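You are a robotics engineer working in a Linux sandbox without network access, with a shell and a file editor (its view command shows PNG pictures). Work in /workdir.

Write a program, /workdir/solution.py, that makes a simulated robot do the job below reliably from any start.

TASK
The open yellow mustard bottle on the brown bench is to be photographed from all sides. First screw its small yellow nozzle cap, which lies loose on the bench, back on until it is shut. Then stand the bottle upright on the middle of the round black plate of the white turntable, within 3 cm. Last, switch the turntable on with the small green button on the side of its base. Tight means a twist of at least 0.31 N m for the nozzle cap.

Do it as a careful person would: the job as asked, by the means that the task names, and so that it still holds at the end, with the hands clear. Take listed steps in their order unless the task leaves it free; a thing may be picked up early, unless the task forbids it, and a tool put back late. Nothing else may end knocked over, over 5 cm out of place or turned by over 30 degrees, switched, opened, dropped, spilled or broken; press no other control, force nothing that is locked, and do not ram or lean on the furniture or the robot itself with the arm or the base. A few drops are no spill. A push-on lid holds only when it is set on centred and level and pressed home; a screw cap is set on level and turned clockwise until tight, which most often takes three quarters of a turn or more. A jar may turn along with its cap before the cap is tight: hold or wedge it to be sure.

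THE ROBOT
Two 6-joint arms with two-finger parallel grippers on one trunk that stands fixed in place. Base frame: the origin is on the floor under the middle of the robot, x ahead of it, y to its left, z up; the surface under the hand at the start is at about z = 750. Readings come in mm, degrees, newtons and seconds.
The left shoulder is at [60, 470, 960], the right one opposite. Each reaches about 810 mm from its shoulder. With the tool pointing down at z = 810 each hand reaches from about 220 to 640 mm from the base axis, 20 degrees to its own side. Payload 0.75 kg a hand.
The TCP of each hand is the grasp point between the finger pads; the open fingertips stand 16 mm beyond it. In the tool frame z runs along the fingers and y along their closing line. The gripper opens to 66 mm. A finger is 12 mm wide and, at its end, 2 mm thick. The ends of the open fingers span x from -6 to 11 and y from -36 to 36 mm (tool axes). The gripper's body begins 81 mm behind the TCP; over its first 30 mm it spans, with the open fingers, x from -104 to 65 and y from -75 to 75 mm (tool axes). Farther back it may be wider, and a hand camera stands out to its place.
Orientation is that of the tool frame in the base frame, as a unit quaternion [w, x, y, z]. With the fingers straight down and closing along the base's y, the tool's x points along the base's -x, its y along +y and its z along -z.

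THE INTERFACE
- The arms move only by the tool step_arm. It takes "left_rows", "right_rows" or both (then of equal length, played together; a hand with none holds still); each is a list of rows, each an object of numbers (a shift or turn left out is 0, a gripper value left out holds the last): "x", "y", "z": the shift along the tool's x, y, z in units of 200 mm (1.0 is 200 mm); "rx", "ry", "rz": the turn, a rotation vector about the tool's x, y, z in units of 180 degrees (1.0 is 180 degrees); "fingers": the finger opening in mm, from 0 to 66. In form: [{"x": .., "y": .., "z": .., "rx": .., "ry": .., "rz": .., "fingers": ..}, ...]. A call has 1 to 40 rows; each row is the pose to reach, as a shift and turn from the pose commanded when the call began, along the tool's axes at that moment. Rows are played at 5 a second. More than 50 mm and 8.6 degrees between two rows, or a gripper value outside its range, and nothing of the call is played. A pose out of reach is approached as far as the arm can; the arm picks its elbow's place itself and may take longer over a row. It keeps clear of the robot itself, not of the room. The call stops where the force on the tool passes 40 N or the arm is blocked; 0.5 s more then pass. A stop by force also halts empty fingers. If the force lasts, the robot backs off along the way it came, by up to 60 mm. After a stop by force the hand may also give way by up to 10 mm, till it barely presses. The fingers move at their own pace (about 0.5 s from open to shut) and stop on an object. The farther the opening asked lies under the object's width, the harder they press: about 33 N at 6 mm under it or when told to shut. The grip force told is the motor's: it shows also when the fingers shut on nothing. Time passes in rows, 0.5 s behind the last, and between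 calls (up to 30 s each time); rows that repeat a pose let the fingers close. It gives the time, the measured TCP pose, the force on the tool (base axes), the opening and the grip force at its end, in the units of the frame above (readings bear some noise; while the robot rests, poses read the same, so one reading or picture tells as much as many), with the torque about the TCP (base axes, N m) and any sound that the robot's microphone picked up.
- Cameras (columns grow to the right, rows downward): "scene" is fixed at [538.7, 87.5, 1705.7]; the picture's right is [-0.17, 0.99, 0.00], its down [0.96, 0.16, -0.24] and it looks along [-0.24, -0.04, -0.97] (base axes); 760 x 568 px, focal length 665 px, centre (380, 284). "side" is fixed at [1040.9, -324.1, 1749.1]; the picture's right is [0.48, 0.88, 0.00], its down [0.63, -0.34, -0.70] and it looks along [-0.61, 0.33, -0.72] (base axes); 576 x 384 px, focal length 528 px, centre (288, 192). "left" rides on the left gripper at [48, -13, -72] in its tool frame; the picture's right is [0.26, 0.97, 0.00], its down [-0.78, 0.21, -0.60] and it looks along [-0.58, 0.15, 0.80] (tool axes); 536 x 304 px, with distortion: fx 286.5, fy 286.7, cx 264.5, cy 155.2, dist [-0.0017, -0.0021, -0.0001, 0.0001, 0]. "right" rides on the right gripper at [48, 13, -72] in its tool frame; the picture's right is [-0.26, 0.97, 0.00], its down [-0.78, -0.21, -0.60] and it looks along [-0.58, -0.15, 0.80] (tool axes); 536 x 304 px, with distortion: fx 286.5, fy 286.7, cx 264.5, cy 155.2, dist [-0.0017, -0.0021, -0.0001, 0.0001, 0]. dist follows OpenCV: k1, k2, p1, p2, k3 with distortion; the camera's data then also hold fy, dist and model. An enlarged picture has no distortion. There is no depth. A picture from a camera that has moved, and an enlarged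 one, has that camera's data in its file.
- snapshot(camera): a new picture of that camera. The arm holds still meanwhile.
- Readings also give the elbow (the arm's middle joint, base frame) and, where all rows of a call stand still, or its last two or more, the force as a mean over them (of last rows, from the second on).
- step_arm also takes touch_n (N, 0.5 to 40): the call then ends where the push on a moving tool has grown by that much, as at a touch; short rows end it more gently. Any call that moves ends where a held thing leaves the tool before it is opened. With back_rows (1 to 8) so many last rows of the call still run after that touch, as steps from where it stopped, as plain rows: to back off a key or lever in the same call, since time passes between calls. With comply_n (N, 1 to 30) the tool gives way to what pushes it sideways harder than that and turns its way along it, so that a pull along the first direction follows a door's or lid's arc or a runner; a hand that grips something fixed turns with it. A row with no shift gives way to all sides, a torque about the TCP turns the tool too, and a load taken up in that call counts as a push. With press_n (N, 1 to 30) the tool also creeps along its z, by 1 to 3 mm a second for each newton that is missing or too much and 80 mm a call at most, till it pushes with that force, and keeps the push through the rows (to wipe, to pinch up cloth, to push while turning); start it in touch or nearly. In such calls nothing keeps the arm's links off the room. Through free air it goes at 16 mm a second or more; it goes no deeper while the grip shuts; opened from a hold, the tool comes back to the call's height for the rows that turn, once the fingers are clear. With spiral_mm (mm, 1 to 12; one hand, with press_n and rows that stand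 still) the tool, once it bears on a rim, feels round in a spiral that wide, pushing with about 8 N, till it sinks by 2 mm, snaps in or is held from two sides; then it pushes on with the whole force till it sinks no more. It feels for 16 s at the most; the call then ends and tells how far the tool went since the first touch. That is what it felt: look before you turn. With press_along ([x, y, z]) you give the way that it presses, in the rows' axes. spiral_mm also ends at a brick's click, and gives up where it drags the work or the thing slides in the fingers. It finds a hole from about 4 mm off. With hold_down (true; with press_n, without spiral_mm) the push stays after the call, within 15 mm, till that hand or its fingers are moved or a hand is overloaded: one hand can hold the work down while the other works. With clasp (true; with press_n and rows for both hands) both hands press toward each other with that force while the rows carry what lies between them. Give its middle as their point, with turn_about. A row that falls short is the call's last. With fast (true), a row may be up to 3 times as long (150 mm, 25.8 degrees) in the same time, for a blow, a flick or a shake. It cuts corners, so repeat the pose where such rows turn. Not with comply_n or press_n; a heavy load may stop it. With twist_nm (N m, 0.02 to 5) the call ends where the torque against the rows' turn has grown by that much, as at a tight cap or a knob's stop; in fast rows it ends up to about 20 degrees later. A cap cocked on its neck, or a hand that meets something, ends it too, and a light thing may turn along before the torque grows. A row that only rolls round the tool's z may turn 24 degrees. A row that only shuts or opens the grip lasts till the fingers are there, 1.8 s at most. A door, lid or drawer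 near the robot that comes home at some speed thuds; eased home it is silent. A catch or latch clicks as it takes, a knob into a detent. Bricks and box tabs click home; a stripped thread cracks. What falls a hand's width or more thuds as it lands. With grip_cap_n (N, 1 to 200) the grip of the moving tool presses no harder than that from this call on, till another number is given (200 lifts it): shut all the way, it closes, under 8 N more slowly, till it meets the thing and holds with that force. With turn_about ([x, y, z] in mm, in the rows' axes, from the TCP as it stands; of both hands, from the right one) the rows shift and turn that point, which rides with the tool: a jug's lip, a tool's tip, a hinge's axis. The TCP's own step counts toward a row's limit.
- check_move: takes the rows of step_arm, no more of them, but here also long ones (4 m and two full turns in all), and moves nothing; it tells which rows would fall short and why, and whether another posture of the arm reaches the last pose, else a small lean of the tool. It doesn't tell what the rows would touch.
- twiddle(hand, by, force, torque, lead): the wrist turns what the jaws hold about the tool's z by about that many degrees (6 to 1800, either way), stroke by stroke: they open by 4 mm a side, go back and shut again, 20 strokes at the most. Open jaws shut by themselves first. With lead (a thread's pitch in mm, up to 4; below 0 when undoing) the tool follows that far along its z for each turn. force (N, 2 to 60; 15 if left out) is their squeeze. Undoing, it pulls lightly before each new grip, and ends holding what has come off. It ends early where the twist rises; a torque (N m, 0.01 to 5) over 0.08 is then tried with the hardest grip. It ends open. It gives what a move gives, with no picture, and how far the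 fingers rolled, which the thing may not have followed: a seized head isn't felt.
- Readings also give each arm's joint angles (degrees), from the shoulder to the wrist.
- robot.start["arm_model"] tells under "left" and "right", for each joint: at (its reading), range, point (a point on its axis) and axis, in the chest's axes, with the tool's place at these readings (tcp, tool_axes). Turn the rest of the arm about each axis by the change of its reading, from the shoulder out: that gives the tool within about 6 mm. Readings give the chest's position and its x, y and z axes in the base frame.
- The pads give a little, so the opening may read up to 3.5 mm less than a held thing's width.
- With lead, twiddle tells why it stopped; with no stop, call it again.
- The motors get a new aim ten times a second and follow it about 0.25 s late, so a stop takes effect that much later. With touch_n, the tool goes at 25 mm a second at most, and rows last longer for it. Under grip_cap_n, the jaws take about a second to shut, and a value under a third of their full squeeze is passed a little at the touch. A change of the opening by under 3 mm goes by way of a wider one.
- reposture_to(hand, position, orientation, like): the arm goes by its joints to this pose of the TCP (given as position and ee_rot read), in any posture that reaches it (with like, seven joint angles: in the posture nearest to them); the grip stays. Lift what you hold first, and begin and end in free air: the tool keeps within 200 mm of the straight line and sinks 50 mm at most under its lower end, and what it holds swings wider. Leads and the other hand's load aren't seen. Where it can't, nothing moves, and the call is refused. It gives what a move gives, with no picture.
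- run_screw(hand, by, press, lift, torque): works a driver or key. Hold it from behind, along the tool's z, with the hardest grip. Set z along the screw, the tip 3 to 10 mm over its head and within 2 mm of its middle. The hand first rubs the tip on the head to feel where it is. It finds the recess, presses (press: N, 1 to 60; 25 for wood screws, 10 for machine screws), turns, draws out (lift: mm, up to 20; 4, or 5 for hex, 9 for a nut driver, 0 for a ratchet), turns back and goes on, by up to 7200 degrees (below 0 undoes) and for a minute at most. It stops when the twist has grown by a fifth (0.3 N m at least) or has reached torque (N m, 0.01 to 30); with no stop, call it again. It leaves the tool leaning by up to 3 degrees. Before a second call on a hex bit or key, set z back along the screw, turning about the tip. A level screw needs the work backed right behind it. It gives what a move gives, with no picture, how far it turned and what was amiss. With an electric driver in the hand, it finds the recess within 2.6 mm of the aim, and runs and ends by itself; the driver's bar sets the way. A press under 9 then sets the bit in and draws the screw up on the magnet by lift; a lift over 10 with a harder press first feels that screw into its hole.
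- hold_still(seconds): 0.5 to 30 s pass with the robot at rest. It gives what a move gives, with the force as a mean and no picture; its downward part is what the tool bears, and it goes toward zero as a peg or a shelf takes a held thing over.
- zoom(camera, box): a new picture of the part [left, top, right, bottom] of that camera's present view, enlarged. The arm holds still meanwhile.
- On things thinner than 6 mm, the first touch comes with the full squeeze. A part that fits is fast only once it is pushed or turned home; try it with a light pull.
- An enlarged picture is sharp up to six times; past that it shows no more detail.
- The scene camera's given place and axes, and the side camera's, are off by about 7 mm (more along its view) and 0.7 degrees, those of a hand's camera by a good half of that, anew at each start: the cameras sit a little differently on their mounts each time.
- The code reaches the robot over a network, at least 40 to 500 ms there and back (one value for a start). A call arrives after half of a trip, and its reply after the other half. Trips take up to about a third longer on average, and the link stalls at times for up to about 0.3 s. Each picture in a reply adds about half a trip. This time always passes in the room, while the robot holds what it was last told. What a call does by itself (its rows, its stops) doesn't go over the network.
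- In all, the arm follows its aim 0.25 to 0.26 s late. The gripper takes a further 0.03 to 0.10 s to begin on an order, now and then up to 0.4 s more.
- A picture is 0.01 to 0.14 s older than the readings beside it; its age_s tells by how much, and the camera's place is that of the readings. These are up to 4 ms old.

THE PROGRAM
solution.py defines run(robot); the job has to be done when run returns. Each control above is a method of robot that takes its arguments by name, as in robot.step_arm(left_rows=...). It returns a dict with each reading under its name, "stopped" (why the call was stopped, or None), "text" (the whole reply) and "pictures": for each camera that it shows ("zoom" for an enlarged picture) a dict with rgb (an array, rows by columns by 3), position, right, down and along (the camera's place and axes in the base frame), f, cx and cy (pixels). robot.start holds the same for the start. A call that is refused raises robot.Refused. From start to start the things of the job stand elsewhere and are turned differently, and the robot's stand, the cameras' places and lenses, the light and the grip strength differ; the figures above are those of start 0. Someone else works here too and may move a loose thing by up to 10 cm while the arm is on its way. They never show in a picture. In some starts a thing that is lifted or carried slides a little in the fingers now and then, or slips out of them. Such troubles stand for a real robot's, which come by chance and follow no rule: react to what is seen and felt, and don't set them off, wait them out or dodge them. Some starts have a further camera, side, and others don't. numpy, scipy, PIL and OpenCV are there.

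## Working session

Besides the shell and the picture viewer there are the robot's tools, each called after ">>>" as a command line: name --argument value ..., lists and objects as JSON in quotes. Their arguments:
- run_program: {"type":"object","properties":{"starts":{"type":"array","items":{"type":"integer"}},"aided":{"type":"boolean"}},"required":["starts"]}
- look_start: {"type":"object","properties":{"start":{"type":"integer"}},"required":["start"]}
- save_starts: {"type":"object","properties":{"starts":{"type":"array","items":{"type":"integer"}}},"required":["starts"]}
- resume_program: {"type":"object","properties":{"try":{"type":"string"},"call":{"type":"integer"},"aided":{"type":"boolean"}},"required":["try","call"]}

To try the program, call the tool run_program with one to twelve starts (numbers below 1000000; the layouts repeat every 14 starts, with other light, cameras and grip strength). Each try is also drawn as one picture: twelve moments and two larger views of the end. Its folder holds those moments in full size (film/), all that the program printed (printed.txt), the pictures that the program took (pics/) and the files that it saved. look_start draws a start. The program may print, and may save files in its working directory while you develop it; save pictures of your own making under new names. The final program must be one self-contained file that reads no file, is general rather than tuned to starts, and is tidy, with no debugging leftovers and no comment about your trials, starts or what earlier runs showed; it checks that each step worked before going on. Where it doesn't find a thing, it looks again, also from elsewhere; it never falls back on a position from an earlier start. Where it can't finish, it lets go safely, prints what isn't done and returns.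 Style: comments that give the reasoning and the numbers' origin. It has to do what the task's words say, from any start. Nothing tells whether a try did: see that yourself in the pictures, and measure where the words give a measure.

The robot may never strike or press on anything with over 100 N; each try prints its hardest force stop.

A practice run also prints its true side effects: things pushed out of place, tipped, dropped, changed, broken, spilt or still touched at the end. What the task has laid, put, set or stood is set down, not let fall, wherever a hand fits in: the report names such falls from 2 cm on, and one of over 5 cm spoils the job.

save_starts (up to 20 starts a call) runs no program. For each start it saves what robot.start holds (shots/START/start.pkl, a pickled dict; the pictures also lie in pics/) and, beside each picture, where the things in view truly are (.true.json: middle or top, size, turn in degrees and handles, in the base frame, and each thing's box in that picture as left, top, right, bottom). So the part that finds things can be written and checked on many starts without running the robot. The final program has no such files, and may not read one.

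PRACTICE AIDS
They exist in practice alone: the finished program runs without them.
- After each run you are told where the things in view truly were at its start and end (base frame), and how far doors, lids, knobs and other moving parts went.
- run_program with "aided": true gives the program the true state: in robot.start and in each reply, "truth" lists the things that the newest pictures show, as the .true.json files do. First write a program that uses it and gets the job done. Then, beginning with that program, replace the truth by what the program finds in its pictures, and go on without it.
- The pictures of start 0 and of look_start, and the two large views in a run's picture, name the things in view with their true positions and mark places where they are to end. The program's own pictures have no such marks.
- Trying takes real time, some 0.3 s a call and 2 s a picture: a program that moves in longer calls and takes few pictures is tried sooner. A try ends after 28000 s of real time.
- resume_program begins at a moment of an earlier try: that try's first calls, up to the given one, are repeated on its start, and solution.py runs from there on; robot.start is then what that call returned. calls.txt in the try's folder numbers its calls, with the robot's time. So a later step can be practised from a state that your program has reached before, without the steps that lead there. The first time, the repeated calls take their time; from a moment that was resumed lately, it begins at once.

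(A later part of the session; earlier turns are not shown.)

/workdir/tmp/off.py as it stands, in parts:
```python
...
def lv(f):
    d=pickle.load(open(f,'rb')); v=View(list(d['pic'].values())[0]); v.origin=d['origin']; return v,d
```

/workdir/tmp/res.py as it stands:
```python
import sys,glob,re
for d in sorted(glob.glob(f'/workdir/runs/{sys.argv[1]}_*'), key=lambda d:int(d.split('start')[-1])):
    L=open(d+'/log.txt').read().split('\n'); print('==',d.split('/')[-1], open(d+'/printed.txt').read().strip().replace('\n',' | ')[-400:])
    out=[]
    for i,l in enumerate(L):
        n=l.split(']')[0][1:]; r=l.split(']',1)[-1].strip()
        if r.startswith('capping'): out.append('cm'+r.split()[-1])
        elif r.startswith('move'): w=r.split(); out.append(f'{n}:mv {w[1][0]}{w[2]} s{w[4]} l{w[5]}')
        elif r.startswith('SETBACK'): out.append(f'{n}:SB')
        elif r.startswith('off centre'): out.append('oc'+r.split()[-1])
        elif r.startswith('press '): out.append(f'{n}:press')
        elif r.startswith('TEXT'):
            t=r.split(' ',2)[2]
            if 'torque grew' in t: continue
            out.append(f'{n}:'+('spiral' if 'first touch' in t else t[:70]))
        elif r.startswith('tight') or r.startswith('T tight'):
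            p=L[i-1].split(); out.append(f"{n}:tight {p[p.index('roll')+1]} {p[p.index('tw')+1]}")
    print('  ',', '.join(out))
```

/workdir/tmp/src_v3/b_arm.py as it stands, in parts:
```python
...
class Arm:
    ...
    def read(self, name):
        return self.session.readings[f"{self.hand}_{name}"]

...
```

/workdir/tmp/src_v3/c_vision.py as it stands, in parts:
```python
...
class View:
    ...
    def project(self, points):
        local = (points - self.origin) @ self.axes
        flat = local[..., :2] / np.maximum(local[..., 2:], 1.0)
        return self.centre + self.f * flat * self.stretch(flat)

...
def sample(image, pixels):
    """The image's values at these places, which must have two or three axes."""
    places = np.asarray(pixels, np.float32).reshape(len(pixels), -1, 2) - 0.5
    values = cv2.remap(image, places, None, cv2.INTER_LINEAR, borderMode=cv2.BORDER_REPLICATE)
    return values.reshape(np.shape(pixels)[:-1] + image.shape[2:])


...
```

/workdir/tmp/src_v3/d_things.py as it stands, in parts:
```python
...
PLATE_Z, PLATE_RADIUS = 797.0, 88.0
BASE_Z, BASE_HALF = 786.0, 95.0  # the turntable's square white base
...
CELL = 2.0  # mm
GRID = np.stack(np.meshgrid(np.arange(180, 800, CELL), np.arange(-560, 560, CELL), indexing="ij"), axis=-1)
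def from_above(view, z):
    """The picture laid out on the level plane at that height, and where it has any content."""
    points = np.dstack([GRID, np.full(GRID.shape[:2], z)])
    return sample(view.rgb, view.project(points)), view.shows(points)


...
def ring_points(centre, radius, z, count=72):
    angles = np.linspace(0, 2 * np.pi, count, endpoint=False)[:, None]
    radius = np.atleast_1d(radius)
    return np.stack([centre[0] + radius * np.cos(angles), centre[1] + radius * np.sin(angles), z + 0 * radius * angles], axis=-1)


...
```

>>> run_program --starts '[112,113,114,115,116,117,118,119,120,121,122,123]'

```text
start 112: the program ran to its end; ended at 408 s after 297 calls; force stops 0; side effects: none; picture: runs/040_start112/film.png
truly, at the start (base frame, mm): mustard bottle middle [573.0, 27.0, 830.0], turned 180.0 degrees; photo turntable top [470.0, 200.0, 797.0], turned 0.0 degrees; turntable button middle [373.0, 142.0, 769.0], slid to -0.0 (shut 0.0, open 2.0); nozzle cap middle [400.0, -98.0, 767.0], turned 180.0 degrees; turntable plate middle [470.0, 200.0, 793.0], turned to -0.0 degrees (shut 0.0, open 90.0); photo turntable middle [470.0, 200.0, 768.0], turned -90.0 degrees; soup can middle [620.0, -198.0, 801.0], turned 180.0 degrees; battery pack middle [576.0, 200.0, 769.0], turned -90.0 degrees
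truly, at the end (base frame, mm): mustard bottle middle [474.0, 190.0, 877.0], turned 35.0 degrees; photo turntable top [470.0, 200.0, 797.0], turned -63.0 degrees; turntable button middle [373.0, 142.0, 769.0], slid to -0.0 (shut 0.0, open 2.0); nozzle cap middle [474.0, 190.0, 966.0], turned 139.0 degrees
truly, parts that move: turntable button slides from 0 (shut) to 2 (open) mm: -0 at the start, -0 to 1.6 on the way, -0 at the end; turntable plate turns from 0 (shut) to 90 (open) degrees: -0 at the start, -0.5 to 183.5 on the way, 183.5 at the end

start 113: the program ran to its end; ended at 394 s after 218 calls; force stops 0; side effects: none; picture: runs/040_start113/film.png
truly, at the start (base frame, mm): mustard bottle middle [444.0, -171.0, 830.0], turned 180.0 degrees; photo turntable top [470.0, 100.0, 797.0], turned 0.0 degrees; turntable button middle [373.0, 42.0, 769.0], slid to -0.0 (shut 0.0, open 2.0); nozzle cap middle [299.0, -230.0, 767.0], turned 180.0 degrees; turntable plate middle [470.0, 100.0, 793.0], turned to -0.0 degrees (shut 0.0, open 90.0); photo turntable middle [470.0, 100.0, 768.0], turned -90.0 degrees; soup can middle [519.0, -330.0, 801.0], turned 180.0 degrees; battery pack middle [576.0, 100.0, 769.0], turned -90.0 degrees
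truly, at the end (base frame, mm): mustard bottle middle [474.0, 100.0, 877.0], turned -122.0 degrees; photo turntable top [470.0, 100.0, 797.0], turned -13.0 degrees; turntable button middle [373.0, 42.0, 769.0], slid to -0.0 (shut 0.0, open 2.0); soup can middle [519.0, -330.0, 801.0], turned 180.0 degrees
truly, parts that move: turntable button slides from 0 (shut) to 2 (open) mm: -0 at the start, -0 to 1.3 on the way, -0 at the end; turntable plate turns from 0 (shut) to 90 (open) degrees: -0 at the start, -0 to 201.4 on the way, 201.4 at the end

start 114: the program ran to its end; ended at 351 s after 241 calls; force stops 0; side effects: none; picture: runs/040_start114/film.png
truly, at the start (base frame, mm): mustard bottle middle [510.0, -114.0, 830.0], turned 180.0 degrees; photo turntable top [470.0, 150.0, 797.0], turned 0.0 degrees; turntable button middle [373.0, 92.0, 769.0], slid to -0.0 (shut 0.0, open 2.0); turntable plate middle [470.0, 150.0, 793.0], turned to -0.0 degrees (shut 0.0, open 90.0); nozzle cap middle [400.0, -100.0, 767.0], turned 180.0 degrees; photo turntable middle [470.0, 150.0, 768.0], turned -90.0 degrees; soup can middle [620.0, -200.0, 801.0], turned 180.0 degrees; battery pack middle [576.0, 150.0, 769.0], turned -90.0 degrees
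truly, at the end (base frame, mm): mustard bottle middle [464.0, 143.0, 877.0], turned -178.0 degrees; photo turntable top [470.0, 150.0, 797.0], turned -73.0 degrees; turntable button middle [373.0, 92.0, 769.0], slid to -0.0 (shut 0.0, open 2.0); nozzle cap middle [464.0, 143.0, 966.0], turned -164.0 degrees
truly, parts that move: turntable button slides from 0 (shut) to 2 (open) mm: -0 at the start, -0 to 1.9 on the way, -0 at the end; turntable plate turns from 0 (shut) to 90 (open) degrees: -0 at the start, -3.8 to 172.5 on the way, 172.5 at the end

start 115: the program ran to its end; ended at 394 s after 232 calls; force stops 0; side effects: none; picture: runs/040_start115/film.png
truly, at the start (base frame, mm): mustard bottle middle [420.0, 56.0, 830.0], turned 180.0 degrees; photo turntable top [420.0, 200.0, 797.0], turned 0.0 degrees; turntable button middle [323.0, 142.0, 769.0], slid to -0.0 (shut 0.0, open 2.0); nozzle cap middle [350.0, -188.0, 767.0], turned -180.0 degrees; turntable plate middle [420.0, 200.0, 793.0], turned to -0.0 degrees (shut 0.0, open 90.0); photo turntable middle [420.0, 200.0, 768.0], turned -90.0 degrees; battery pack middle [526.0, 200.0, 769.0], turned -90.0 degrees; soup can middle [570.0, -288.0, 801.0], turned 180.0 degrees
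truly, at the end (base frame, mm): mustard bottle middle [431.0, 201.0, 877.0], turned 99.0 degrees; photo turntable top [420.0, 200.0, 797.0], turned -32.0 degrees; turntable button middle [323.0, 142.0, 769.0], slid to -0.0 (shut 0.0, open 2.0); nozzle cap middle [431.0, 201.0, 966.0], turned 122.0 degrees
truly, parts that move: turntable button slides from 0 (shut) to 2 (open) mm: -0 at the start, -0 to 1.6 on the way, -0 at the end; turntable plate turns from 0 (shut) to 90 (open) degrees: -0 at the start, -1.6 to 191.3 on the way, 191.3 at the end

start 116: the program ran to its end; ended at 552 s after 337 calls; force stops 0; side effects: none; picture: runs/040_start116/film.png
truly, at the start (base frame, mm): mustard bottle middle [563.0, -51.0, 830.0], turned 180.0 degrees; photo turntable top [470.0, 200.0, 797.0], turned 0.0 degrees; turntable button middle [373.0, 142.0, 769.0], slid to -0.0 (shut 0.0, open 2.0); nozzle cap middle [400.0, -99.0, 767.0], turned -180.0 degrees; turntable plate middle [470.0, 200.0, 793.0], turned to -0.0 degrees (shut 0.0, open 90.0); photo turntable middle [470.0, 200.0, 768.0], turned -90.0 degrees; battery pack middle [576.0, 200.0, 769.0], turned -90.0 degrees; soup can middle [620.0, -199.0, 801.0], turned 180.0 degrees
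truly, at the end (base frame, mm): mustard bottle middle [471.0, 198.0, 877.0], turned -135.0 degrees; photo turntable top [470.0, 200.0, 797.0], turned -27.0 degrees; turntable button middle [373.0, 142.0, 769.0], slid to -0.0 (shut 0.0, open 2.0); nozzle cap middle [471.0, 198.0, 966.0], turned 64.0 degrees
truly, parts that move: turntable button slides from 0 (shut) to 2 (open) mm: -0 at the start, -0 to 1.1 on the way, -0 at the end; turntable plate turns from 0 (shut) to 90 (open) degrees: -0 at the start, -0 to 192.8 on the way, 192.8 at the end
Setback: the bottle slides in the fingers.
Setback: the bottle slides in the fingers.

start 117: the program ran to its end; ended at 370 s after 239 calls; force stops 0; side effects: none; picture: runs/040_start117/film.png
truly, at the start (base frame, mm): mustard bottle middle [370.0, 26.0, 830.0], turned 180.0 degrees; photo turntable top [520.0, 200.0, 797.0], turned 0.0 degrees; turntable button middle [423.0, 142.0, 769.0], slid to -0.0 (shut 0.0, open 2.0); nozzle cap middle [308.0, -130.0, 767.0], turned -180.0 degrees; turntable plate middle [520.0, 200.0, 793.0], turned to -0.0 degrees (shut 0.0, open 90.0); photo turntable middle [520.0, 200.0, 768.0], turned -90.0 degrees; soup can middle [528.0, -230.0, 801.0], turned 180.0 degrees; battery pack middle [626.0, 200.0, 769.0], turned -90.0 degrees
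truly, at the end (base frame, mm): mustard bottle middle [520.0, 196.0, 877.0], turned 34.0 degrees; photo turntable top [520.0, 200.0, 797.0], turned -53.0 degrees; turntable button middle [423.0, 142.0, 769.0], slid to -0.0 (shut 0.0, open 2.0); nozzle cap middle [520.0, 196.0, 966.0], turned 98.0 degrees
truly, parts that move: turntable button slides from 0 (shut) to 2 (open) mm: -0 at the start, -0 to 1.2 on the way, -0 at the end; turntable plate turns from 0 (shut) to 90 (open) degrees: -0 at the start, -0 to 186.2 on the way, 186.2 at the end

start 118: the program ran to its end; ended at 362 s after 232 calls; force stops 0; side effects: none; picture: runs/040_start118/film.png
truly, at the start (base frame, mm): mustard bottle middle [389.0, -147.0, 830.0], turned 180.0 degrees; photo turntable top [470.0, 150.0, 797.0], turned 0.0 degrees; turntable button middle [373.0, 92.0, 769.0], slid to -0.0 (shut 0.0, open 2.0); turntable plate middle [470.0, 150.0, 793.0], turned to -0.0 degrees (shut 0.0, open 90.0); photo turntable middle [470.0, 150.0, 768.0], turned -90.0 degrees; battery pack middle [576.0, 150.0, 769.0], turned -90.0 degrees; nozzle cap middle [400.0, -245.0, 767.0], turned 180.0 degrees
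truly, at the end (base frame, mm): mustard bottle middle [467.0, 143.0, 877.0], turned -125.0 degrees; photo turntable top [470.0, 150.0, 797.0], turned -59.0 degrees; turntable button middle [373.0, 92.0, 769.0], slid to -0.0 (shut 0.0, open 2.0); nozzle cap middle [467.0, 143.0, 966.0], turned 109.0 degrees
truly, parts that move: turntable button slides from 0 (shut) to 2 (open) mm: -0 at the start, -0 to 1.3 on the way, -0 at the end; turntable plate turns from 0 (shut) to 90 (open) degrees: -0 at the start, -0.5 to 179.7 on the way, 179.7 at the end

start 119: the program ran to its end; ended at 501 s after 343 calls; force stops 0; side effects: none; picture: runs/040_start119/film.png
truly, at the start (base frame, mm): mustard bottle middle [391.0, -55.0, 830.0], turned 180.0 degrees; photo turntable top [470.0, 150.0, 797.0], turned 0.0 degrees; turntable button middle [373.0, 92.0, 769.0], slid to -0.0 (shut 0.0, open 2.0); nozzle cap middle [287.0, -180.0, 767.0], turned -180.0 degrees; turntable plate middle [470.0, 150.0, 793.0], turned to -0.0 degrees (shut 0.0, open 90.0); photo turntable middle [470.0, 150.0, 768.0], turned -90.0 degrees; soup can middle [507.0, -280.0, 801.0], turned 180.0 degrees; battery pack middle [576.0, 150.0, 769.0], turned -90.0 degrees
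truly, at the end (base frame, mm): mustard bottle middle [473.0, 146.0, 877.0], turned -137.0 degrees; photo turntable top [470.0, 150.0, 797.0], turned -52.0 degrees; turntable button middle [373.0, 92.0, 769.0], slid to -0.0 (shut 0.0, open 2.0); soup can middle [507.0, -280.0, 801.0], turned 180.0 degrees; nozzle cap middle [473.0, 146.0, 966.0], turned 18.0 degrees
truly, parts that move: turntable button slides from 0 (shut) to 2 (open) mm: -0 at the start, -0 to 1.3 on the way, -0 at the end; turntable plate turns from 0 (shut) to 90 (open) degrees: -0 at the start, -0.9 to 184.3 on the way, 184.3 at the end
Setback: the fingers have slipped off the cap.

start 120: the program ran to its end; ended at 399 s after 238 calls; force stops 0; side effects: none; picture: runs/040_start120/film.png
truly, at the start (base frame, mm): mustard bottle middle [453.0, -168.0, 830.0], turned 180.0 degrees; photo turntable top [470.0, 100.0, 797.0], turned 0.0 degrees; turntable button middle [373.0, 42.0, 769.0], slid to -0.0 (shut 0.0, open 2.0); nozzle cap middle [353.0, -230.0, 767.0], turned 180.0 degrees; turntable plate middle [470.0, 100.0, 793.0], turned to -0.0 degrees (shut 0.0, open 90.0); photo turntable middle [470.0, 100.0, 768.0], turned -90.0 degrees; soup can middle [573.0, -330.0, 801.0], turned 180.0 degrees; battery pack middle [576.0, 100.0, 769.0], turned -90.0 degrees
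truly, at the end (base frame, mm): mustard bottle middle [482.0, 97.0, 877.0], turned -66.0 degrees; photo turntable top [470.0, 100.0, 797.0], turned -41.0 degrees; turntable button middle [373.0, 42.0, 769.0], slid to -0.0 (shut 0.0, open 2.0)
truly, parts that move: turntable button slides from 0 (shut) to 2 (open) mm: -0 at the start, -0 to 1.2 on the way, -0 at the end; turntable plate turns from 0 (shut) to 90 (open) degrees: -0 at the start, -1.6 to 185.2 on the way, 185.2 at the end

start 121: the program ran to its end; ended at 374 s after 242 calls; force stops 0; side effects: none; picture: runs/040_start121/film.png
truly, at the start (base frame, mm): mustard bottle middle [327.0, -112.0, 830.0], turned 180.0 degrees; photo turntable top [470.0, 200.0, 797.0], turned 0.0 degrees; turntable button middle [373.0, 142.0, 769.0], slid to -0.0 (shut 0.0, open 2.0); nozzle cap middle [400.0, -235.0, 767.0], turned 180.0 degrees; turntable plate middle [470.0, 200.0, 793.0], turned to -0.0 degrees (shut 0.0, open 90.0); photo turntable middle [470.0, 200.0, 768.0], turned -90.0 degrees; soup can middle [620.0, -335.0, 801.0], turned 180.0 degrees; battery pack middle [576.0, 200.0, 769.0], turned -90.0 degrees
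truly, at the end (base frame, mm): mustard bottle middle [474.0, 198.0, 877.0], turned -138.0 degrees; photo turntable top [470.0, 200.0, 797.0], turned -48.0 degrees; turntable button middle [373.0, 142.0, 769.0], slid to -0.0 (shut 0.0, open 2.0); nozzle cap middle [474.0, 198.0, 966.0], turned 102.0 degrees
truly, parts that move: turntable button slides from 0 (shut) to 2 (open) mm: -0 at the start, -0 to 1.4 on the way, -0 at the end; turntable plate turns from 0 (shut) to 90 (open) degrees: -0 at the start, -0 to 190.2 on the way, 190.2 at the end

start 122: the program ran to its end; ended at 506 s after 336 calls; force stops 0; side effects: none; picture: runs/040_start122/film.png
truly, at the start (base frame, mm): mustard bottle middle [316.0, -46.0, 830.0], turned 180.0 degrees; photo turntable top [520.0, 200.0, 797.0], turned 0.0 degrees; turntable button middle [423.0, 142.0, 769.0], slid to -0.0 (shut 0.0, open 2.0); nozzle cap middle [319.0, -130.0, 767.0], turned 180.0 degrees; turntable plate middle [520.0, 200.0, 793.0], turned to -0.0 degrees (shut 0.0, open 90.0); photo turntable middle [520.0, 200.0, 768.0], turned -90.0 degrees; soup can middle [539.0, -230.0, 801.0], turned 180.0 degrees; battery pack middle [626.0, 200.0, 769.0], turned -90.0 degrees
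truly, at the end (base frame, mm): mustard bottle middle [542.0, 188.0, 877.0], turned -15.0 degrees; photo turntable top [520.0, 200.0, 797.0], turned -4.0 degrees; turntable button middle [423.0, 142.0, 769.0], slid to -0.0 (shut 0.0, open 2.0)
truly, parts that move: turntable button slides from 0 (shut) to 2 (open) mm: -0 at the start, -0 to -0 on the way, -0 at the end; turntable plate turns from 0 (shut) to 90 (open) degrees: -0 at the start, -4.3 to -0 on the way, -4.3 at the end
Setback: no hand can bring the bottle to the plate.
Setback: no hand can bring the bottle to the plate.
Setback: no hand can bring the bottle to the plate.
Setback: no hand can bring the bottle to the plate.
Setback: no hand can bring the bottle to the plate.
Setback: no hand can bring the bottle to the plate.
Setback: no hand can bring the bottle to the plate.
Setback: no hand can bring the bottle to the plate.
Setback: no hand can bring the bottle to the plate.
Setback: no hand can bring the bottle to the plate.
Setback: no hand can bring the bottle to the plate.
Setback: no hand can bring the bottle to the plate.
Setback: no hand can bring the bottle to the plate.
Setback: no hand can bring the bottle to the plate.
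Setback: no hand can bring the bottle to the plate.
Setback: no hand can bring the bottle to the plate.
Setback: no hand can bring the bottle to the plate.
Not done: the bottle is not on the plate's middle.
Not done: the turntable is not switched on.

start 123: the program ran to its end; ended at 391 s after 219 calls; force stops 0; side effects: none; picture: runs/040_start123/film.png
truly, at the start (base frame, mm): mustard bottle middle [484.0, -122.0, 830.0], turned 180.0 degrees; photo turntable top [470.0, 100.0, 797.0], turned 0.0 degrees; turntable button middle [373.0, 42.0, 769.0], slid to -0.0 (shut 0.0, open 2.0); nozzle cap middle [341.0, -230.0, 767.0], turned 180.0 degrees; turntable plate middle [470.0, 100.0, 793.0], turned to -0.0 degrees (shut 0.0, open 90.0); photo turntable middle [470.0, 100.0, 768.0], turned -90.0 degrees; soup can middle [561.0, -330.0, 801.0], turned 180.0 degrees; battery pack middle [576.0, 100.0, 769.0], turned -90.0 degrees
truly, at the end (base frame, mm): mustard bottle middle [488.0, 98.0, 877.0], turned -30.0 degrees; photo turntable top [470.0, 100.0, 797.0], turned -5.0 degrees; turntable button middle [373.0, 42.0, 769.0], slid to -0.0 (shut 0.0, open 2.0)
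truly, parts that move: turntable button slides from 0 (shut) to 2 (open) mm: -0 at the start, -0 to 1.4 on the way, -0 at the end; turntable plate turns from 0 (shut) to 90 (open) degrees: -0 at the start, -0 to 213.6 on the way, 213.6 at the end
```

```bash
cd /workdir; python3 tmp/res.py 040 | cut -c1-420; grep -n "plate margin\|off centre\|^\[[0-9]*\] move\|survey" runs/040_start122/log.txt | head -20 | cut -c1-200
```

```text
== 040_start112 
   cm-151, 6:mv l10 s80 l30, cm17, 100:spiral, 211:tight 359.6 0.51, oc273, 222:mv l40 s0 l90, oc9, 275:press, 289:heard: click, oc11
== 040_start113 
   cm-105, 5:mv r70 s0 l30, cm41, 135:tight 361.6 0.63, oc213, 146:mv l40 s0 l90, oc3, 197:press, 210:heard: click, oc3
== 040_start114 
   cm-66, 7:mv r55 s0 l90, cm16, 156:tight 355.4 0.66, oc231, 167:mv l40 s0 l90, oc9, 218:press, 233:heard: click, oc9
== 040_start115 
   cm-82, 5:mv l55 s0 l30, cm23, 140:tight 358.1 0.66, oc295, 151:mv l25 s0 l90, oc10, 209:press, 224:heard: click, oc10
== 040_start116 Setback: the bottle slides in the fingers. | Setback: the bottle slides in the fingers.
   cm-89, 6:mv r55 s80 l90, 32:SB, cm-46, 36:mv r55 s0 l90, cm-2, 90:mv l55 s0 l30, 113:SB, cm4, 117:mv l55 s0 l30, cm15, 249:tight 358.5 0.66, oc275, 260:mv l40 s0 l90, oc2, 313:press, 329:heard: click, oc3
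== 040_start117 
   cm-24, 6:mv l70 s0 l30, cm19, 154:tight 352.6 0.68, oc274, 165:mv l40 s0 l90, oc4, 218:press, 231:heard: click, oc4
== 040_start118 
   cm-53, 6:mv r55 s0 l90, cm43, 142:tight 359.4 0.67, oc274, 153:mv l25 s0 l90, oc7, 209:press, 224:heard: click, oc7
== 040_start119 Setback: the fingers have slipped off the cap.
   cm-15, 6:mv r55 s0 l90, cm21, 179:SB, cm19, 259:tight 422.6 0.65, oc222, 270:mv l25 s0 l90, oc6, 321:press, 335:heard: click, oc3
== 040_start120 
   cm-84, 5:mv r55 s0 l90, cm30, 144:tight 359.1 0.65, oc240, 155:mv l25 s0 l90, oc13, 212:press, 230:heard: click, oc12
== 040_start121 
   cm-22, 6:mv r70 s0 l30, cm45, 155:tight 377.5 0.67, oc285, 166:mv l25 s0 l90, oc3, 220:press, 234:heard: click, oc4
== 040_start122  bring the bottle to the plate. | Setback: no hand can bring the bottle to the plate. | Setback: no hand can bring the bottle to the plate. | Setback: no hand can bring the bottle to the plate. | Setback: no hand can bring the bottle to the plate. | Setback: no hand can bring the bottle to the plate. | Not done: the bottle is not on the plate's middle. | Not done: the turntable is not switched on.
   cm-22, 5:mv r70 s0 l30, cm12, 96:spiral, 137:tight 360.5 0.67, oc279, 148:mv l25 s0 l90, oc29, 208:SB, oc29, 216:SB, oc28, 224:SB, oc29, 232:SB, oc28, 240:SB, oc28, 248:SB, oc29, 256:SB, oc28, 264:SB, oc29, 272:SB, oc29, 280:SB, oc29, 288:SB, oc29, 296:SB, oc29, 304:SB, oc29, 312:SB, oc28, 320:SB, oc28, 328:SB, oc29, 336:SB
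== 040_start123 
   cm-60, 7:mv r55 s0 l30, cm35, 130:tight 360.4 0.68, oc226, 141:mv l25 s0 l90, oc18, 195:press, 211:heard: click, oc18
3:[5] survey (array([309., -38., 750.]), 0) (array([ 312., -123.,  750.]), 0) (array([513., 207., 797.]), 0) 42
6:[5] move right 70 0 0 30 [330.   0. 750.] 90
52:[42] survey (array([334.,   1., 750.]), 89) (array([ 311., -123.,  750.]), 0) (array([513., 207., 797.]), 0) 41
172:[148] survey (array([330.,  -4., 750.]), 88) None (array([513., 207., 797.]), 0) 42
173:[148] off centre 279
174:[148] plate margin 38
175:[148] move left 25 -92 0 90 [512.9 206.9 797. ] -17
242:[201] survey (array([548., 186., 750.]), -11) None None 262
243:[202] survey (array([548., 186., 750.]), -11) None (array([520., 184., 797.]), -2) 262
244:[202] off centre 29
245:[204] survey (array([548., 185., 750.]), -11) None None 261
246:[205] survey (array([548., 185., 750.]), -11) None (array([520., 184., 797.]), -2) 261
248:[207] survey (array([548., 186., 750.]), -11) None None 262
249:[208] survey (array([548., 186., 750.]), -11) None (array([520., 184., 797.]), -2) 262
251:[208] plate margin -25
253:[209] survey (array([548., 185., 750.]), -11) None None 262
254:[210] survey (array([548., 185., 750.]), -11) None (array([520., 184., 797.]), -2) 262
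255:[210] off centre 29
256:[212] survey (array([548., 185., 750.]), -11) None None 262
257:[213] survey (array([548., 185., 750.]), -11) None (array([520., 184., 797.]), -2) 262
```

View /workdir/runs/040_start122/film.png

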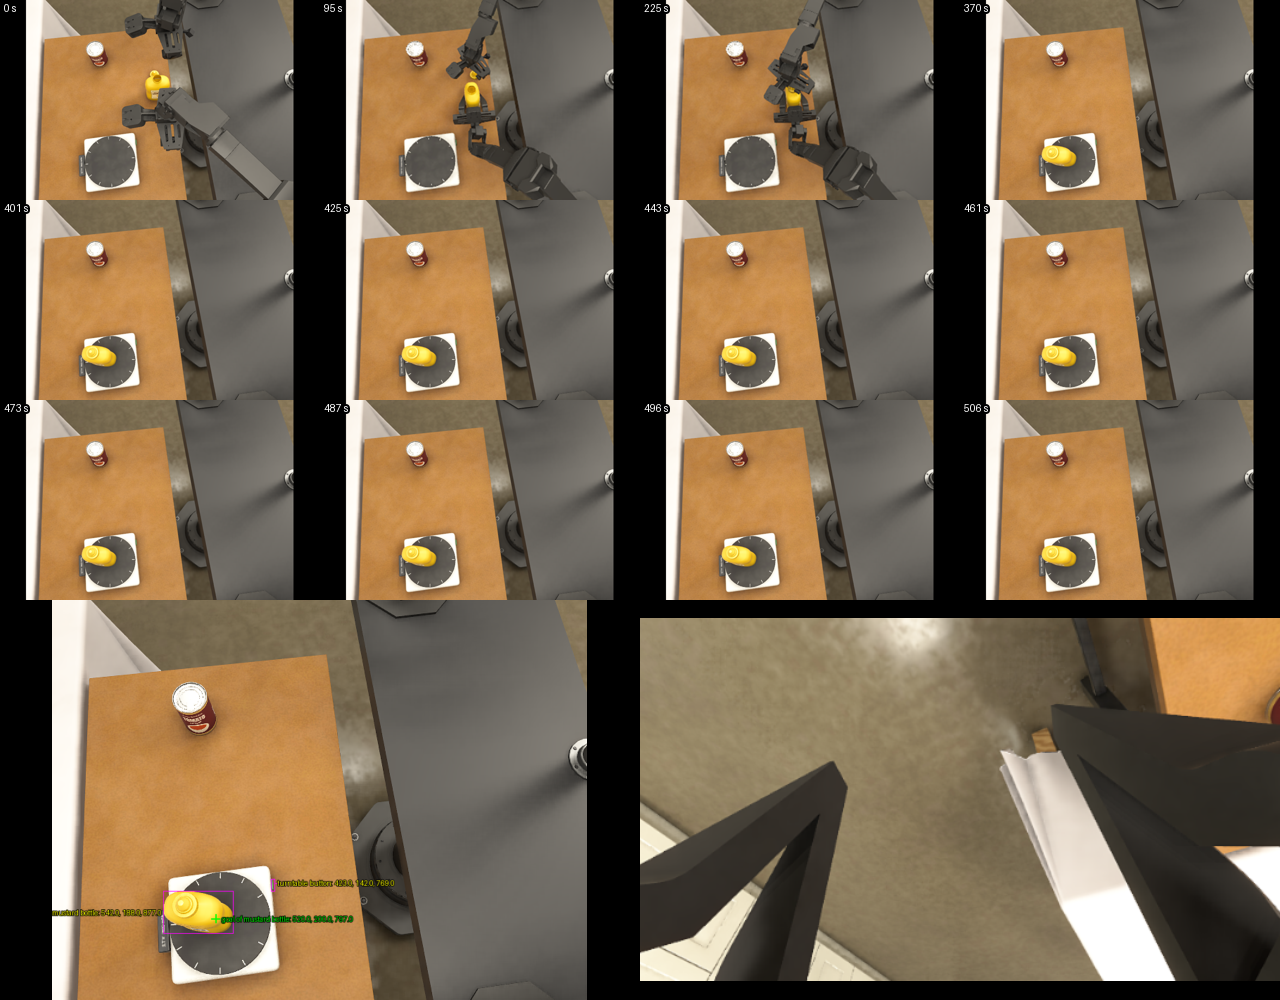

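```bash
cd /workdir; sed -n 175,243p runs/040_start122/log.txt | cut -c1-170 | grep -v "fit bottle\|steer" | head -60; cat tmp/off.py
```

```text
[148] move left 25 -92 0 90 [512.9 206.9 797. ] -17
[149]    mv l [ 334.9  122.  1059.3] err [-0.1 -0.  -0.7] [ 0.3 -0.4  0.1] q [  31   -2  115 -106  -55   78] 66.1 
[150]    mv l [337.1 123.4 866.8] err [ 2.1  1.4 -0.5] [ 0.1 -0.   0.3] q [ 30  24 126 -79 -54  33] 66.1 
[152]    mv l [378.   89.7 845.9] err [ 2.3 -0.6  0. ] [-0.5  0.   0.3] q [ 32  33 115 -75 -54  37] 66.1 
[154]    mv l [372.6  67.  835.5] err [1.5 0.4 1.5] [-0.6 -0.1 -0.3] q [ 35  36 113 -70 -52  35] 66.1 
[156]    mv l [366.8  32.3 832.5] err [-2.3  1.2  0.1] [0.3 0.  0.2] q [ 40  37 109 -67 -48  37] 66.1 
[158]    mv l [365.4  -4.6 830. ] err [-1.3  0.4 -2.5] [0.3 0.5 0.2] q [ 44  40 103 -66 -44  41] 66.1 
[158]    before closing
[159]    closed 50.1
[160]    mv l [366.   -5.1 861.2] err [-0.3  0.3  0.9] [ 0.5 -0.3 -0.1] q [ 44  35 104 -70 -42  46] 50.1 
[161]    in-hand [-4.7 -2.2  4.9] 50.1
[162]    mv l [364.3  -5.4 887.7] err [-2.   0.  -2.6] [ 0.1  0.1 -0.3] q [ 44  32 104 -74 -42  52] 50.1 
[163]    in-hand [-4.7 -2.1  4.4] 50.1
[164]    mv l [368.2  -4.7 921.6] err [1.9 0.7 1.3] [-0.1  0.2 -0.1] q [ 44  28 103 -79 -41  59] 50.1 
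[165]    in-hand [-4.  -2.1  5. ] 50.1
[165]    lifted
[166]    mv l [392.9  23.4 923.3] err [1.9 1.5 1.9] [-0.1 -0.2  0.3] q [ 42  25 108 -69 -36  52] 50.1 
[167]    in-hand [-3.9 -4.4  7.7] 50.1
[168]    mv l [413.1  48.2 921.4] err [-0.6 -0.3  0.1] [-0.1 -0.  -0. ] q [ 41  23 112 -57 -32  45] 50.1 
[169]    in-hand [-3.4 -4.3  8.5] 50.1
[170]    mv l [437.7  75.9 920.4] err [ 1.2  0.8 -0.7] [ 0.2 -0.2  0.2] q [ 40  21 115 -43 -28  35] 50.1 
[171]    in-hand None 50.1
[172]    mv l [459.8 101.4 922.9] err [ 0.5 -0.3  1.9] [-0.6  0.1  0.4] q [ 39  20 117 -26 -25  24] 50.1 
[173]    in-hand [-4.9 -2.4 -2. ] 50.1
[174]    mv l [480.5 127.8 921.9] err [-1.6 -0.5  1.1] [ 0.2  0.1 -0.2] q [ 38  19 118  -8 -23  10] 50.1 
[175]    in-hand [-2.1 -3.9  3. ] 50.1
[176]    mv l [506.  155.1 927.7] err [1.2 0.2 7.1] [-0.8 -0.5  0. ] q [ 37  19 117  11 -24  -4] 50.1 
[177]    in-hand None 50.1
[178]    mv l [529.  181.4 920.7] err [ 1.4 -0.1  0.2] [ 0.  -0.4  0.5] q [ 36  21 115  32 -26 -19] 50.1 
[179]    in-hand [-0.4 -3.8 -0. ] 50.1
[180]    mv l [549.9 207.8 920.9] err [-0.5 -0.2  0.6] [ 0.1 -0.  -0.3] q [ 35  23 113  47 -28 -30] 50.1 
[181]    in-hand [ 0.6 -4.3  0.7] 50.1
[181]    carried
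[182] plate now None
[183]      down [550.8 207.4 915.2] -6.2 [-8.7, 5.2, 2.8] [-0.1 -0.7 -0.7 -0.3 -0.7  0.1] 
[184]      down [551.4 207.3 911. ] -4.4 [-6.4, 4.6, 2.4] [ 0.  -0.6 -0.6  0.2 -0.9 -0.4] 
[185]      down [552.1 206.7 906.3] -3.1 [-2.0, 0.9, 3.9] [-0.  -0.6 -0.4  0.1 -0.7 -0.2] 
[186]      down [552.5 206.7 901.4] -2.0 [0.2, 0.2, 3.1] [-0.1 -0.6 -0.4 -0.  -0.6 -0.2] 
[187]      down [552.7 207.3 894.9] -2.5 [-0.8, 0.2, 4.1] [-0.  -0.7 -0.3 -0.3 -0.6 -0. ] 
[188]      down [552.6 206.8 888.7] -2.7 [-0.8, 0.5, 2.4] [-0.1 -0.7 -0.2 -0.3 -0.7  0.1] 
[189]      down [552.2 207.  883.6] -1.8 [1.1, -0.1, 3.1] [-0.1 -0.6 -0.4  0.  -0.6 -0.3] 
[190]      down [552.1 207.4 877.4] -2.0 [1.0, -1.1, 3.3] [-0.  -0.6 -0.4  0.2 -0.6 -0.4] 
[191]      down [551.8 208.  871.1] -2.3 [-0.8, -0.6, 3.1] [-0.1 -0.6 -0.5 -0.4 -0.5  0.1] 
[192]      down [552.6 207.8 869.6] 2.2 [-3.2, 1.8, 6.9] [-0.  -0.2 -0.5  0.  -0.2 -0.1] 
[193]      down [553.8 208.2 869. ] 7.6 [-5.6, 3.4, 9.1] [ 0.1  0.3 -0.5  0.2 -0.1 -0.3] 
[194]      down [556.1 208.6 867.1] 11.7 [-3.6, 3.6, 10.3] [ 0.2  0.5 -0.3  0.3  0.3 -0.4] 
[195]      down [557.1 208.7 866.7] 17.3 [-10.8, 7.4, 15.7] [ 0.2  1.  -0.3 -0.1  0.4 -0. ] 
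[195]    down
[197]    open
[198]    mv l [429.1 230.7 902.1] err [-0.5 -1.4 -0.1] [-0.1 -0.5  0.1] q [ 47  14 138  45 -48 -16] 65.6 
[200]    mv l [ 261.7  518.8 1072.2] err [ 1.7 -1.2 -7.8] [-0.5  1.4 -0.5] q [-14 -28 114   0  95   1] 65.6 
[201] survey (array([548., 186., 750.]), -11) None None 262
[202] survey (array([548., 186., 750.]), -11) None (array([520., 184., 797.]), -2) 262
import sys,glob,pickle,time,json,os
exec(''.join(open(f).read() for f in sorted(glob.glob('/workdir/src/[a-g]_*.py'))))
exec(open('/workdir/src/dev.py').read().replace("open('log.txt', 'w', buffering=1)","sys.stdout"))
def lv(f):
    d=pickle.load(open(f,'rb')); v=View(list(d['pic'].values())[0]); v.origin=d['origin']; return v,d
```

```bash
cd /workdir; cat > tmp/t1.py <<'EOF'
exec(open('/workdir/tmp/off.py').read())
import sys
v=lv(sys.argv[1])
if isinstance(v,tuple): v=v[0]
rgb, seen = from_above(v, PLATE_Z)
light = np.log(rgb[..., 0] + 10)
distance = np.hypot(*(np.indices((101, 101)) - 50)) * CELL
inner, outer = abs(distance - PLATE_RADIUS + 12) < 4, abs(distance - PLATE_RADIUS - 7) < 4
response = cv2.filter2D(light, -1, outer / outer.sum() - inner / inner.sum())
centre = GRID[np.unravel_index(np.argmax(response * seen), seen.shape)]
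print(centre, (response*seen).max())
radii = PLATE_RADIUS + np.arange(-12, 12.1, 0.5)
rays = ring_points(centre, radii, PLATE_Z)
rise = np.gradient(cv2.GaussianBlur(np.log(sample(v.rgb[..., 0], v.project(rays)) + 10), (7, 1), 0), axis=1)
edge = rays[np.arange(len(rays)), rise.argmax(1), :2]
fit = least_squares(lambda c: np.linalg.norm(edge - c[:2], axis=1) - c[2], [*centre, PLATE_RADIUS], loss="cauchy")
print(fit.x, np.mean(abs(fit.fun)<3))
blue = sample(v.rgb[..., 2], v.project(ring_points(fit.x, np.arange(102, 122, 3.0), BASE_Z, 180))).mean(1)
w=np.fft.fft(blue); print(abs(w[4])/abs(w[0]))
cv2.imwrite('/workdir/tmp/v.png', np.hstack([rgb[...,::-1].clip(0,255), np.dstack([np.clip(response*seen*200,0,255)]*3)]))
EOF
python3 tmp/t1.py runs/040_start122/f201.pkl
```

```text
[180. 202.] 0.67856336
[173.7 197.4  86.7] 0.4027777777777778
0.015459114[ WARN:0@0.284] global loadsave.cpp:1063 imwrite_ Unsupported depth image for selected encoder is fallbacked to CV_8U.
```

View /workdir/tmp/v.png

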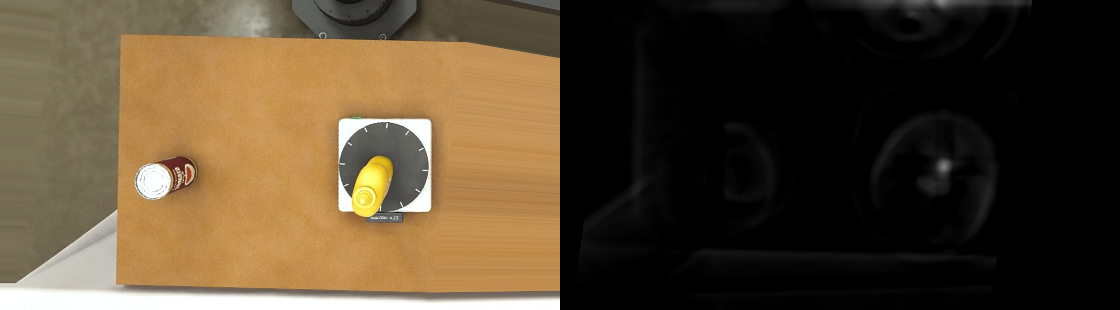

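```bash
cd /workdir; grep -n "square\|roll\|regripped\|held\|cap in-hand\|closed\|SETBACK" runs/040_start119/log.txt | cut -d: -f2- | cut -c1-120 | awk 'NR>3' | head -70 | awk '{printf "%s\n",$0}' | sed 's/  */ /g' | awk 'NR<14 || NR%1==0' | head -62; echo; grep "roll\|square\|regripped\|held" runs/040_start112/log.txt | sed 's/  */ /g' | tail -68 | awk '{print $1,$3,$(NF-3),$(NF-1),$NF}' | tr '\n' ';'
```

```text
[95] cap in-hand (array([0.4, 0.2, 0.3]), 0)
[99] held [ 2.1 1.4 19.6] [-0.7 -0.9]
[101] held [ 2.1 1.4 19.5] [-0.8 -0.7]
[103] held [ 1.7 1.6 19.8] [-0.7 -0.8]
[105] held [ 1.6 1.2 20.1] [-0.7 -0.9]
[113] held [ 1.9 0.9 19.7] [-2.2 1.4]
[113] square [ 0.5 -1.1 0.3] 2.4
[114] roll 19.8 [294.4 11.7 928.5] tw 0.06 lag 0.4 35.8 
[115] roll 39.4 [294.4 11.9 928.2] tw 0.1 lag 0.76 35.8 
[116] roll 59.8 [295.1 12. 927.9] tw 0.08 lag 0.43 35.8 
[117] roll 79.7 [295.2 12.1 927.5] tw 0.06 lag 0.46 35.8 
[122] regripped 35.7
[123] roll 99.4 [295.2 11.3 928.2] tw 0.07 lag 0.36 35.7 
[124] roll 119.5 [295.3 11.1 928.1] tw 0.1 lag 0.24 35.7 
[125] roll 139.5 [294.9 11.2 928. ] tw 0.08 lag 0.32 35.7 
[126] roll 159.5 [294.7 11.2 927.8] tw 0.1 lag 0.3 35.7 
[127] roll 179.4 [294.8 11.1 927.6] tw 0.07 lag 0.34 35.7 
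[128] roll 199.4 [295.5 11.7 927.3] tw 0.07 lag 0.38 35.7 
[129] roll 219.2 [296. 11.7 927.1] tw 0.09 lag 0.62 35.7 
[130] roll 239.1 [295.9 10.7 927.1] tw 0.09 lag 0.68 35.7 
[131] roll 259.3 [295.7 10.5 927.2] tw 0.08 lag 0.44 35.3 
[132] roll 279.1 [295.7 10.5 927.1] tw 0.11 lag 0.7 35.3 
[133] roll 299.5 [295.6 10.4 927. ] tw 0.11 lag 0.3 35.3 
[134] roll 319.3 [295.4 10.3 926.9] tw 0.12 lag 0.47 35.3 
[135] roll 338.9 [295.8 11. 926.8] tw 0.2 lag 0.89 35.6 
[136] roll 358.1 [298.4 7.1 927.2] tw 0.36 lag 1.71 35.6 
[137] roll 359.1 [298.4 7.1 927.2] tw 0.41 lag 1.65 35.6 
[138] roll 360.1 [298.3 7.1 927.2] tw 0.41 lag 1.7 35.6 
[139] roll 360.9 [298.4 7.1 927.2] tw 0.43 lag 1.87 35.6 
[140] roll 361.9 [298.5 7. 927.2] tw 0.46 lag 1.9 35.6 
[141] roll 362.7 [298.6 7. 927.2] tw 0.45 lag 2.12 35.6 
[142] roll 363.9 [298.6 6.9 927.2] tw 0.45 lag 1.84 35.6 
[143] roll 365.1 [298.7 6.6 927.2] tw 0.43 lag 1.67 35.6 
[144] roll 366.1 [299.1 6.4 927.1] tw 0.4 lag 1.69 35.8 
[145] roll 367.3 [299.2 6.1 927.2] tw 0.37 lag 1.48 35.8 
[146] roll 368.6 [299.4 5.9 927.2] tw 0.28 lag 1.15 35.8 
[147] roll 370.0 [299.5 5.6 927.4] tw 0.15 lag 0.78 35.6 
[148] roll 371.1 [299.7 5.5 927.4] tw 0.17 lag 0.71 35.5 
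[149] roll 371.9 [299.8 5.4 927.5] tw 0.2 lag 0.88 35.5 
[150] roll 372.6 [299.9 5.2 927.5] tw 0.28 lag 1.22 35.5 
[151] roll 373.7 [300. 5.2 927.6] tw 0.26 lag 1.05 35.6 
[152] roll 374.5 [299.9 5. 927.7] tw 0.32 lag 1.33 35.6 
[153] roll 375.5 [299.9 4.8 927.8] tw 0.25 lag 1.24 35.6 
[154] roll 376.7 [300.1 4.7 927.8] tw 0.26 lag 1.08 35.6 
[155] roll 377.8 [300.2 4.3 927.8] tw 0.28 lag 0.98 35.6 
[156] roll 378.5 [300.3 4.3 927.8] tw 0.32 lag 1.3 35.6 
[157] roll 380.7 [300.4 4.2 928. ] tw 0.11 lag 0.07 35.2 
[158] roll 381.5 [300.4 4.1 928.1] tw 0.11 lag 0.28 34.9 
[159] roll 382.4 [300.5 4.1 928.1] tw 0.11 lag 0.36 34.6 
[160] roll 383.2 [300.4 3.9 928.2] tw 0.13 lag 0.59 34.4 
[161] roll 384.0 [300.6 3.9 928.3] tw 0.16 lag 0.79 34.2 
[162] roll 385.3 [300.5 3.8 928.2] tw 0.16 lag 0.5 34.1 
[163] roll 386.0 [300.9 4.2 928.3] tw 0.21 lag 0.81 34.1 
[164] roll 388.2 [300.9 4.2 928.4] tw -0.06 lag -0.43 33.2 
[165] roll 388.7 [300.8 4.2 928.5] tw 0.01 lag 0.09 33.4 
[166] roll 389.5 [300.9 4.3 928.5] tw -0.01 lag 0.27 33.0 
[167] roll 390.4 [300.8 4.2 928.6] tw 0.1 lag 0.42 33.0 
[168] roll 391.3 [300.8 4.2 928.6] tw 0.07 lag 0.43 32.6 
[169] roll 392.3 [300.8 4.2 928.7] tw 0.12 lag 0.49 32.4 
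[170] roll 393.4 [300.8 4.2 928.7] tw 0.15 lag 0.42 32.4 
[171] roll 394.0 [300.3 3.8 929. ] tw 0.19 lag 0.78 32.3 
[172] roll 396.1 [300.3 4.1 929.1] tw -0.03 lag -0.35 31.1 

[144] 274.0 0.31 1.57 35.4;[145] 275.3 0.22 1.31 35.4;[146] 276.5 0.26 1.11 35.4;[147] 277.4 0.19 1.15 35.5;[148] 278.4 0.29 1.16 35.5;[149] 279.6 0.26 1.03 35.5;[150] 280.4 0.27 1.16 35.5;[151] 281.9 0.18 0.65 35.5;[152] 282.5 0.22 1.13 35.5;[153] 283.7 0.25 0.87 35.5;[154] 284.3 0.19 1.3 35.5;[155] 285.3 0.24 1.34 35.5;[156] 286.1 0.31 1.48 35.5;[157] 287.2 0.32 1.39 35.5;[158] 287.9 0.34 1.75 35.5;[159] 289.1 0.3 1.47 35.5;[160] 289.8 0.32 1.78 35.5;[161] 291.1 0.34 1.49 35.5;[162] 292.2 0.28 1.36 35.5;[163] 293.4 0.27 1.23 35.5;[164] 294.3 0.26 1.26 35.4;[165] 295.2 0.32 1.35 35.5;[166] 315.1 0.26 1.48 35.5;[167] 316.4 0.26 1.18 35.5;[168] 317.4 0.23 1.22 35.4;[169] 318.2 0.27 1.41 35.4;[170] 319.6 0.23 0.96 35.4;[171] 320.4 0.24 1.23 35.4;[172] 321.9 0.14 0.7 35.4;[173] 322.9 0.12 0.74 35.4;[174] 324.2 0.04 0.42 35.4;[175] 324.8 0.11 0.83 35.1;[176] 326.1 0.05 0.49 35.1;[177] 326.9 0.1 0.69 35.1;[178] 327.8 0.1 0.76 35.3;[179] 328.8 0.16 0.78 35.3;[180] 329.6 0.18 0.99 35.3;[181] 330.5 0.21 1.09 35.3;[182] 331.7 0.22 0.9 35.3;[183] 332.4 0.28 1.17 35.3;[184] 333.2 0.28 1.41 35.3;[185] 334.4 0.27 1.2 35.3;[186] 335.5 0.22 1.14 35.3;[187] 337.0 0.18 0.65 35.3;[188] 337.5 0.23 1.07 35.3;[189] 338.7 0.2 0.94 35.3;[190] 339.7 0.18 0.88 35.3;[191] 340.6 0.17 1.0 35.3;[192] 341.6 0.24 1.01 35.3;[193] 342.6 0.22 1.03 35.3;[194] 343.8 0.15 0.85 35.3;[195] 344.6 0.17 0.99 35.3;[196] 345.9 0.18 0.71 35.3;[197] 346.7 0.2 0.94 35.3;[198] 347.4 0.28 1.24 35.3;[199] 348.5 0.22 1.06 35.3;[200] 349.6 0.28 1.04 35.3;[201] 350.5 0.29 1.11 35.3;[202] 351.3 0.36 1.29 35.3;[203] 351.8 0.38 1.75 35.3;[204] 353.0 0.36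 1.58 35.3;[205] 354.0 0.41 1.65 35.3;[206] 354.8 0.39 1.83 35.3;[207] 355.7 0.46 1.93 35.3;[208] 357.0 0.43 1.64 35.3;[209] 357.8 0.44 1.83 35.3;[210] 358.9 0.48 1.74 35.3;[211] 359.6 0.51 2.01 35.3;
```

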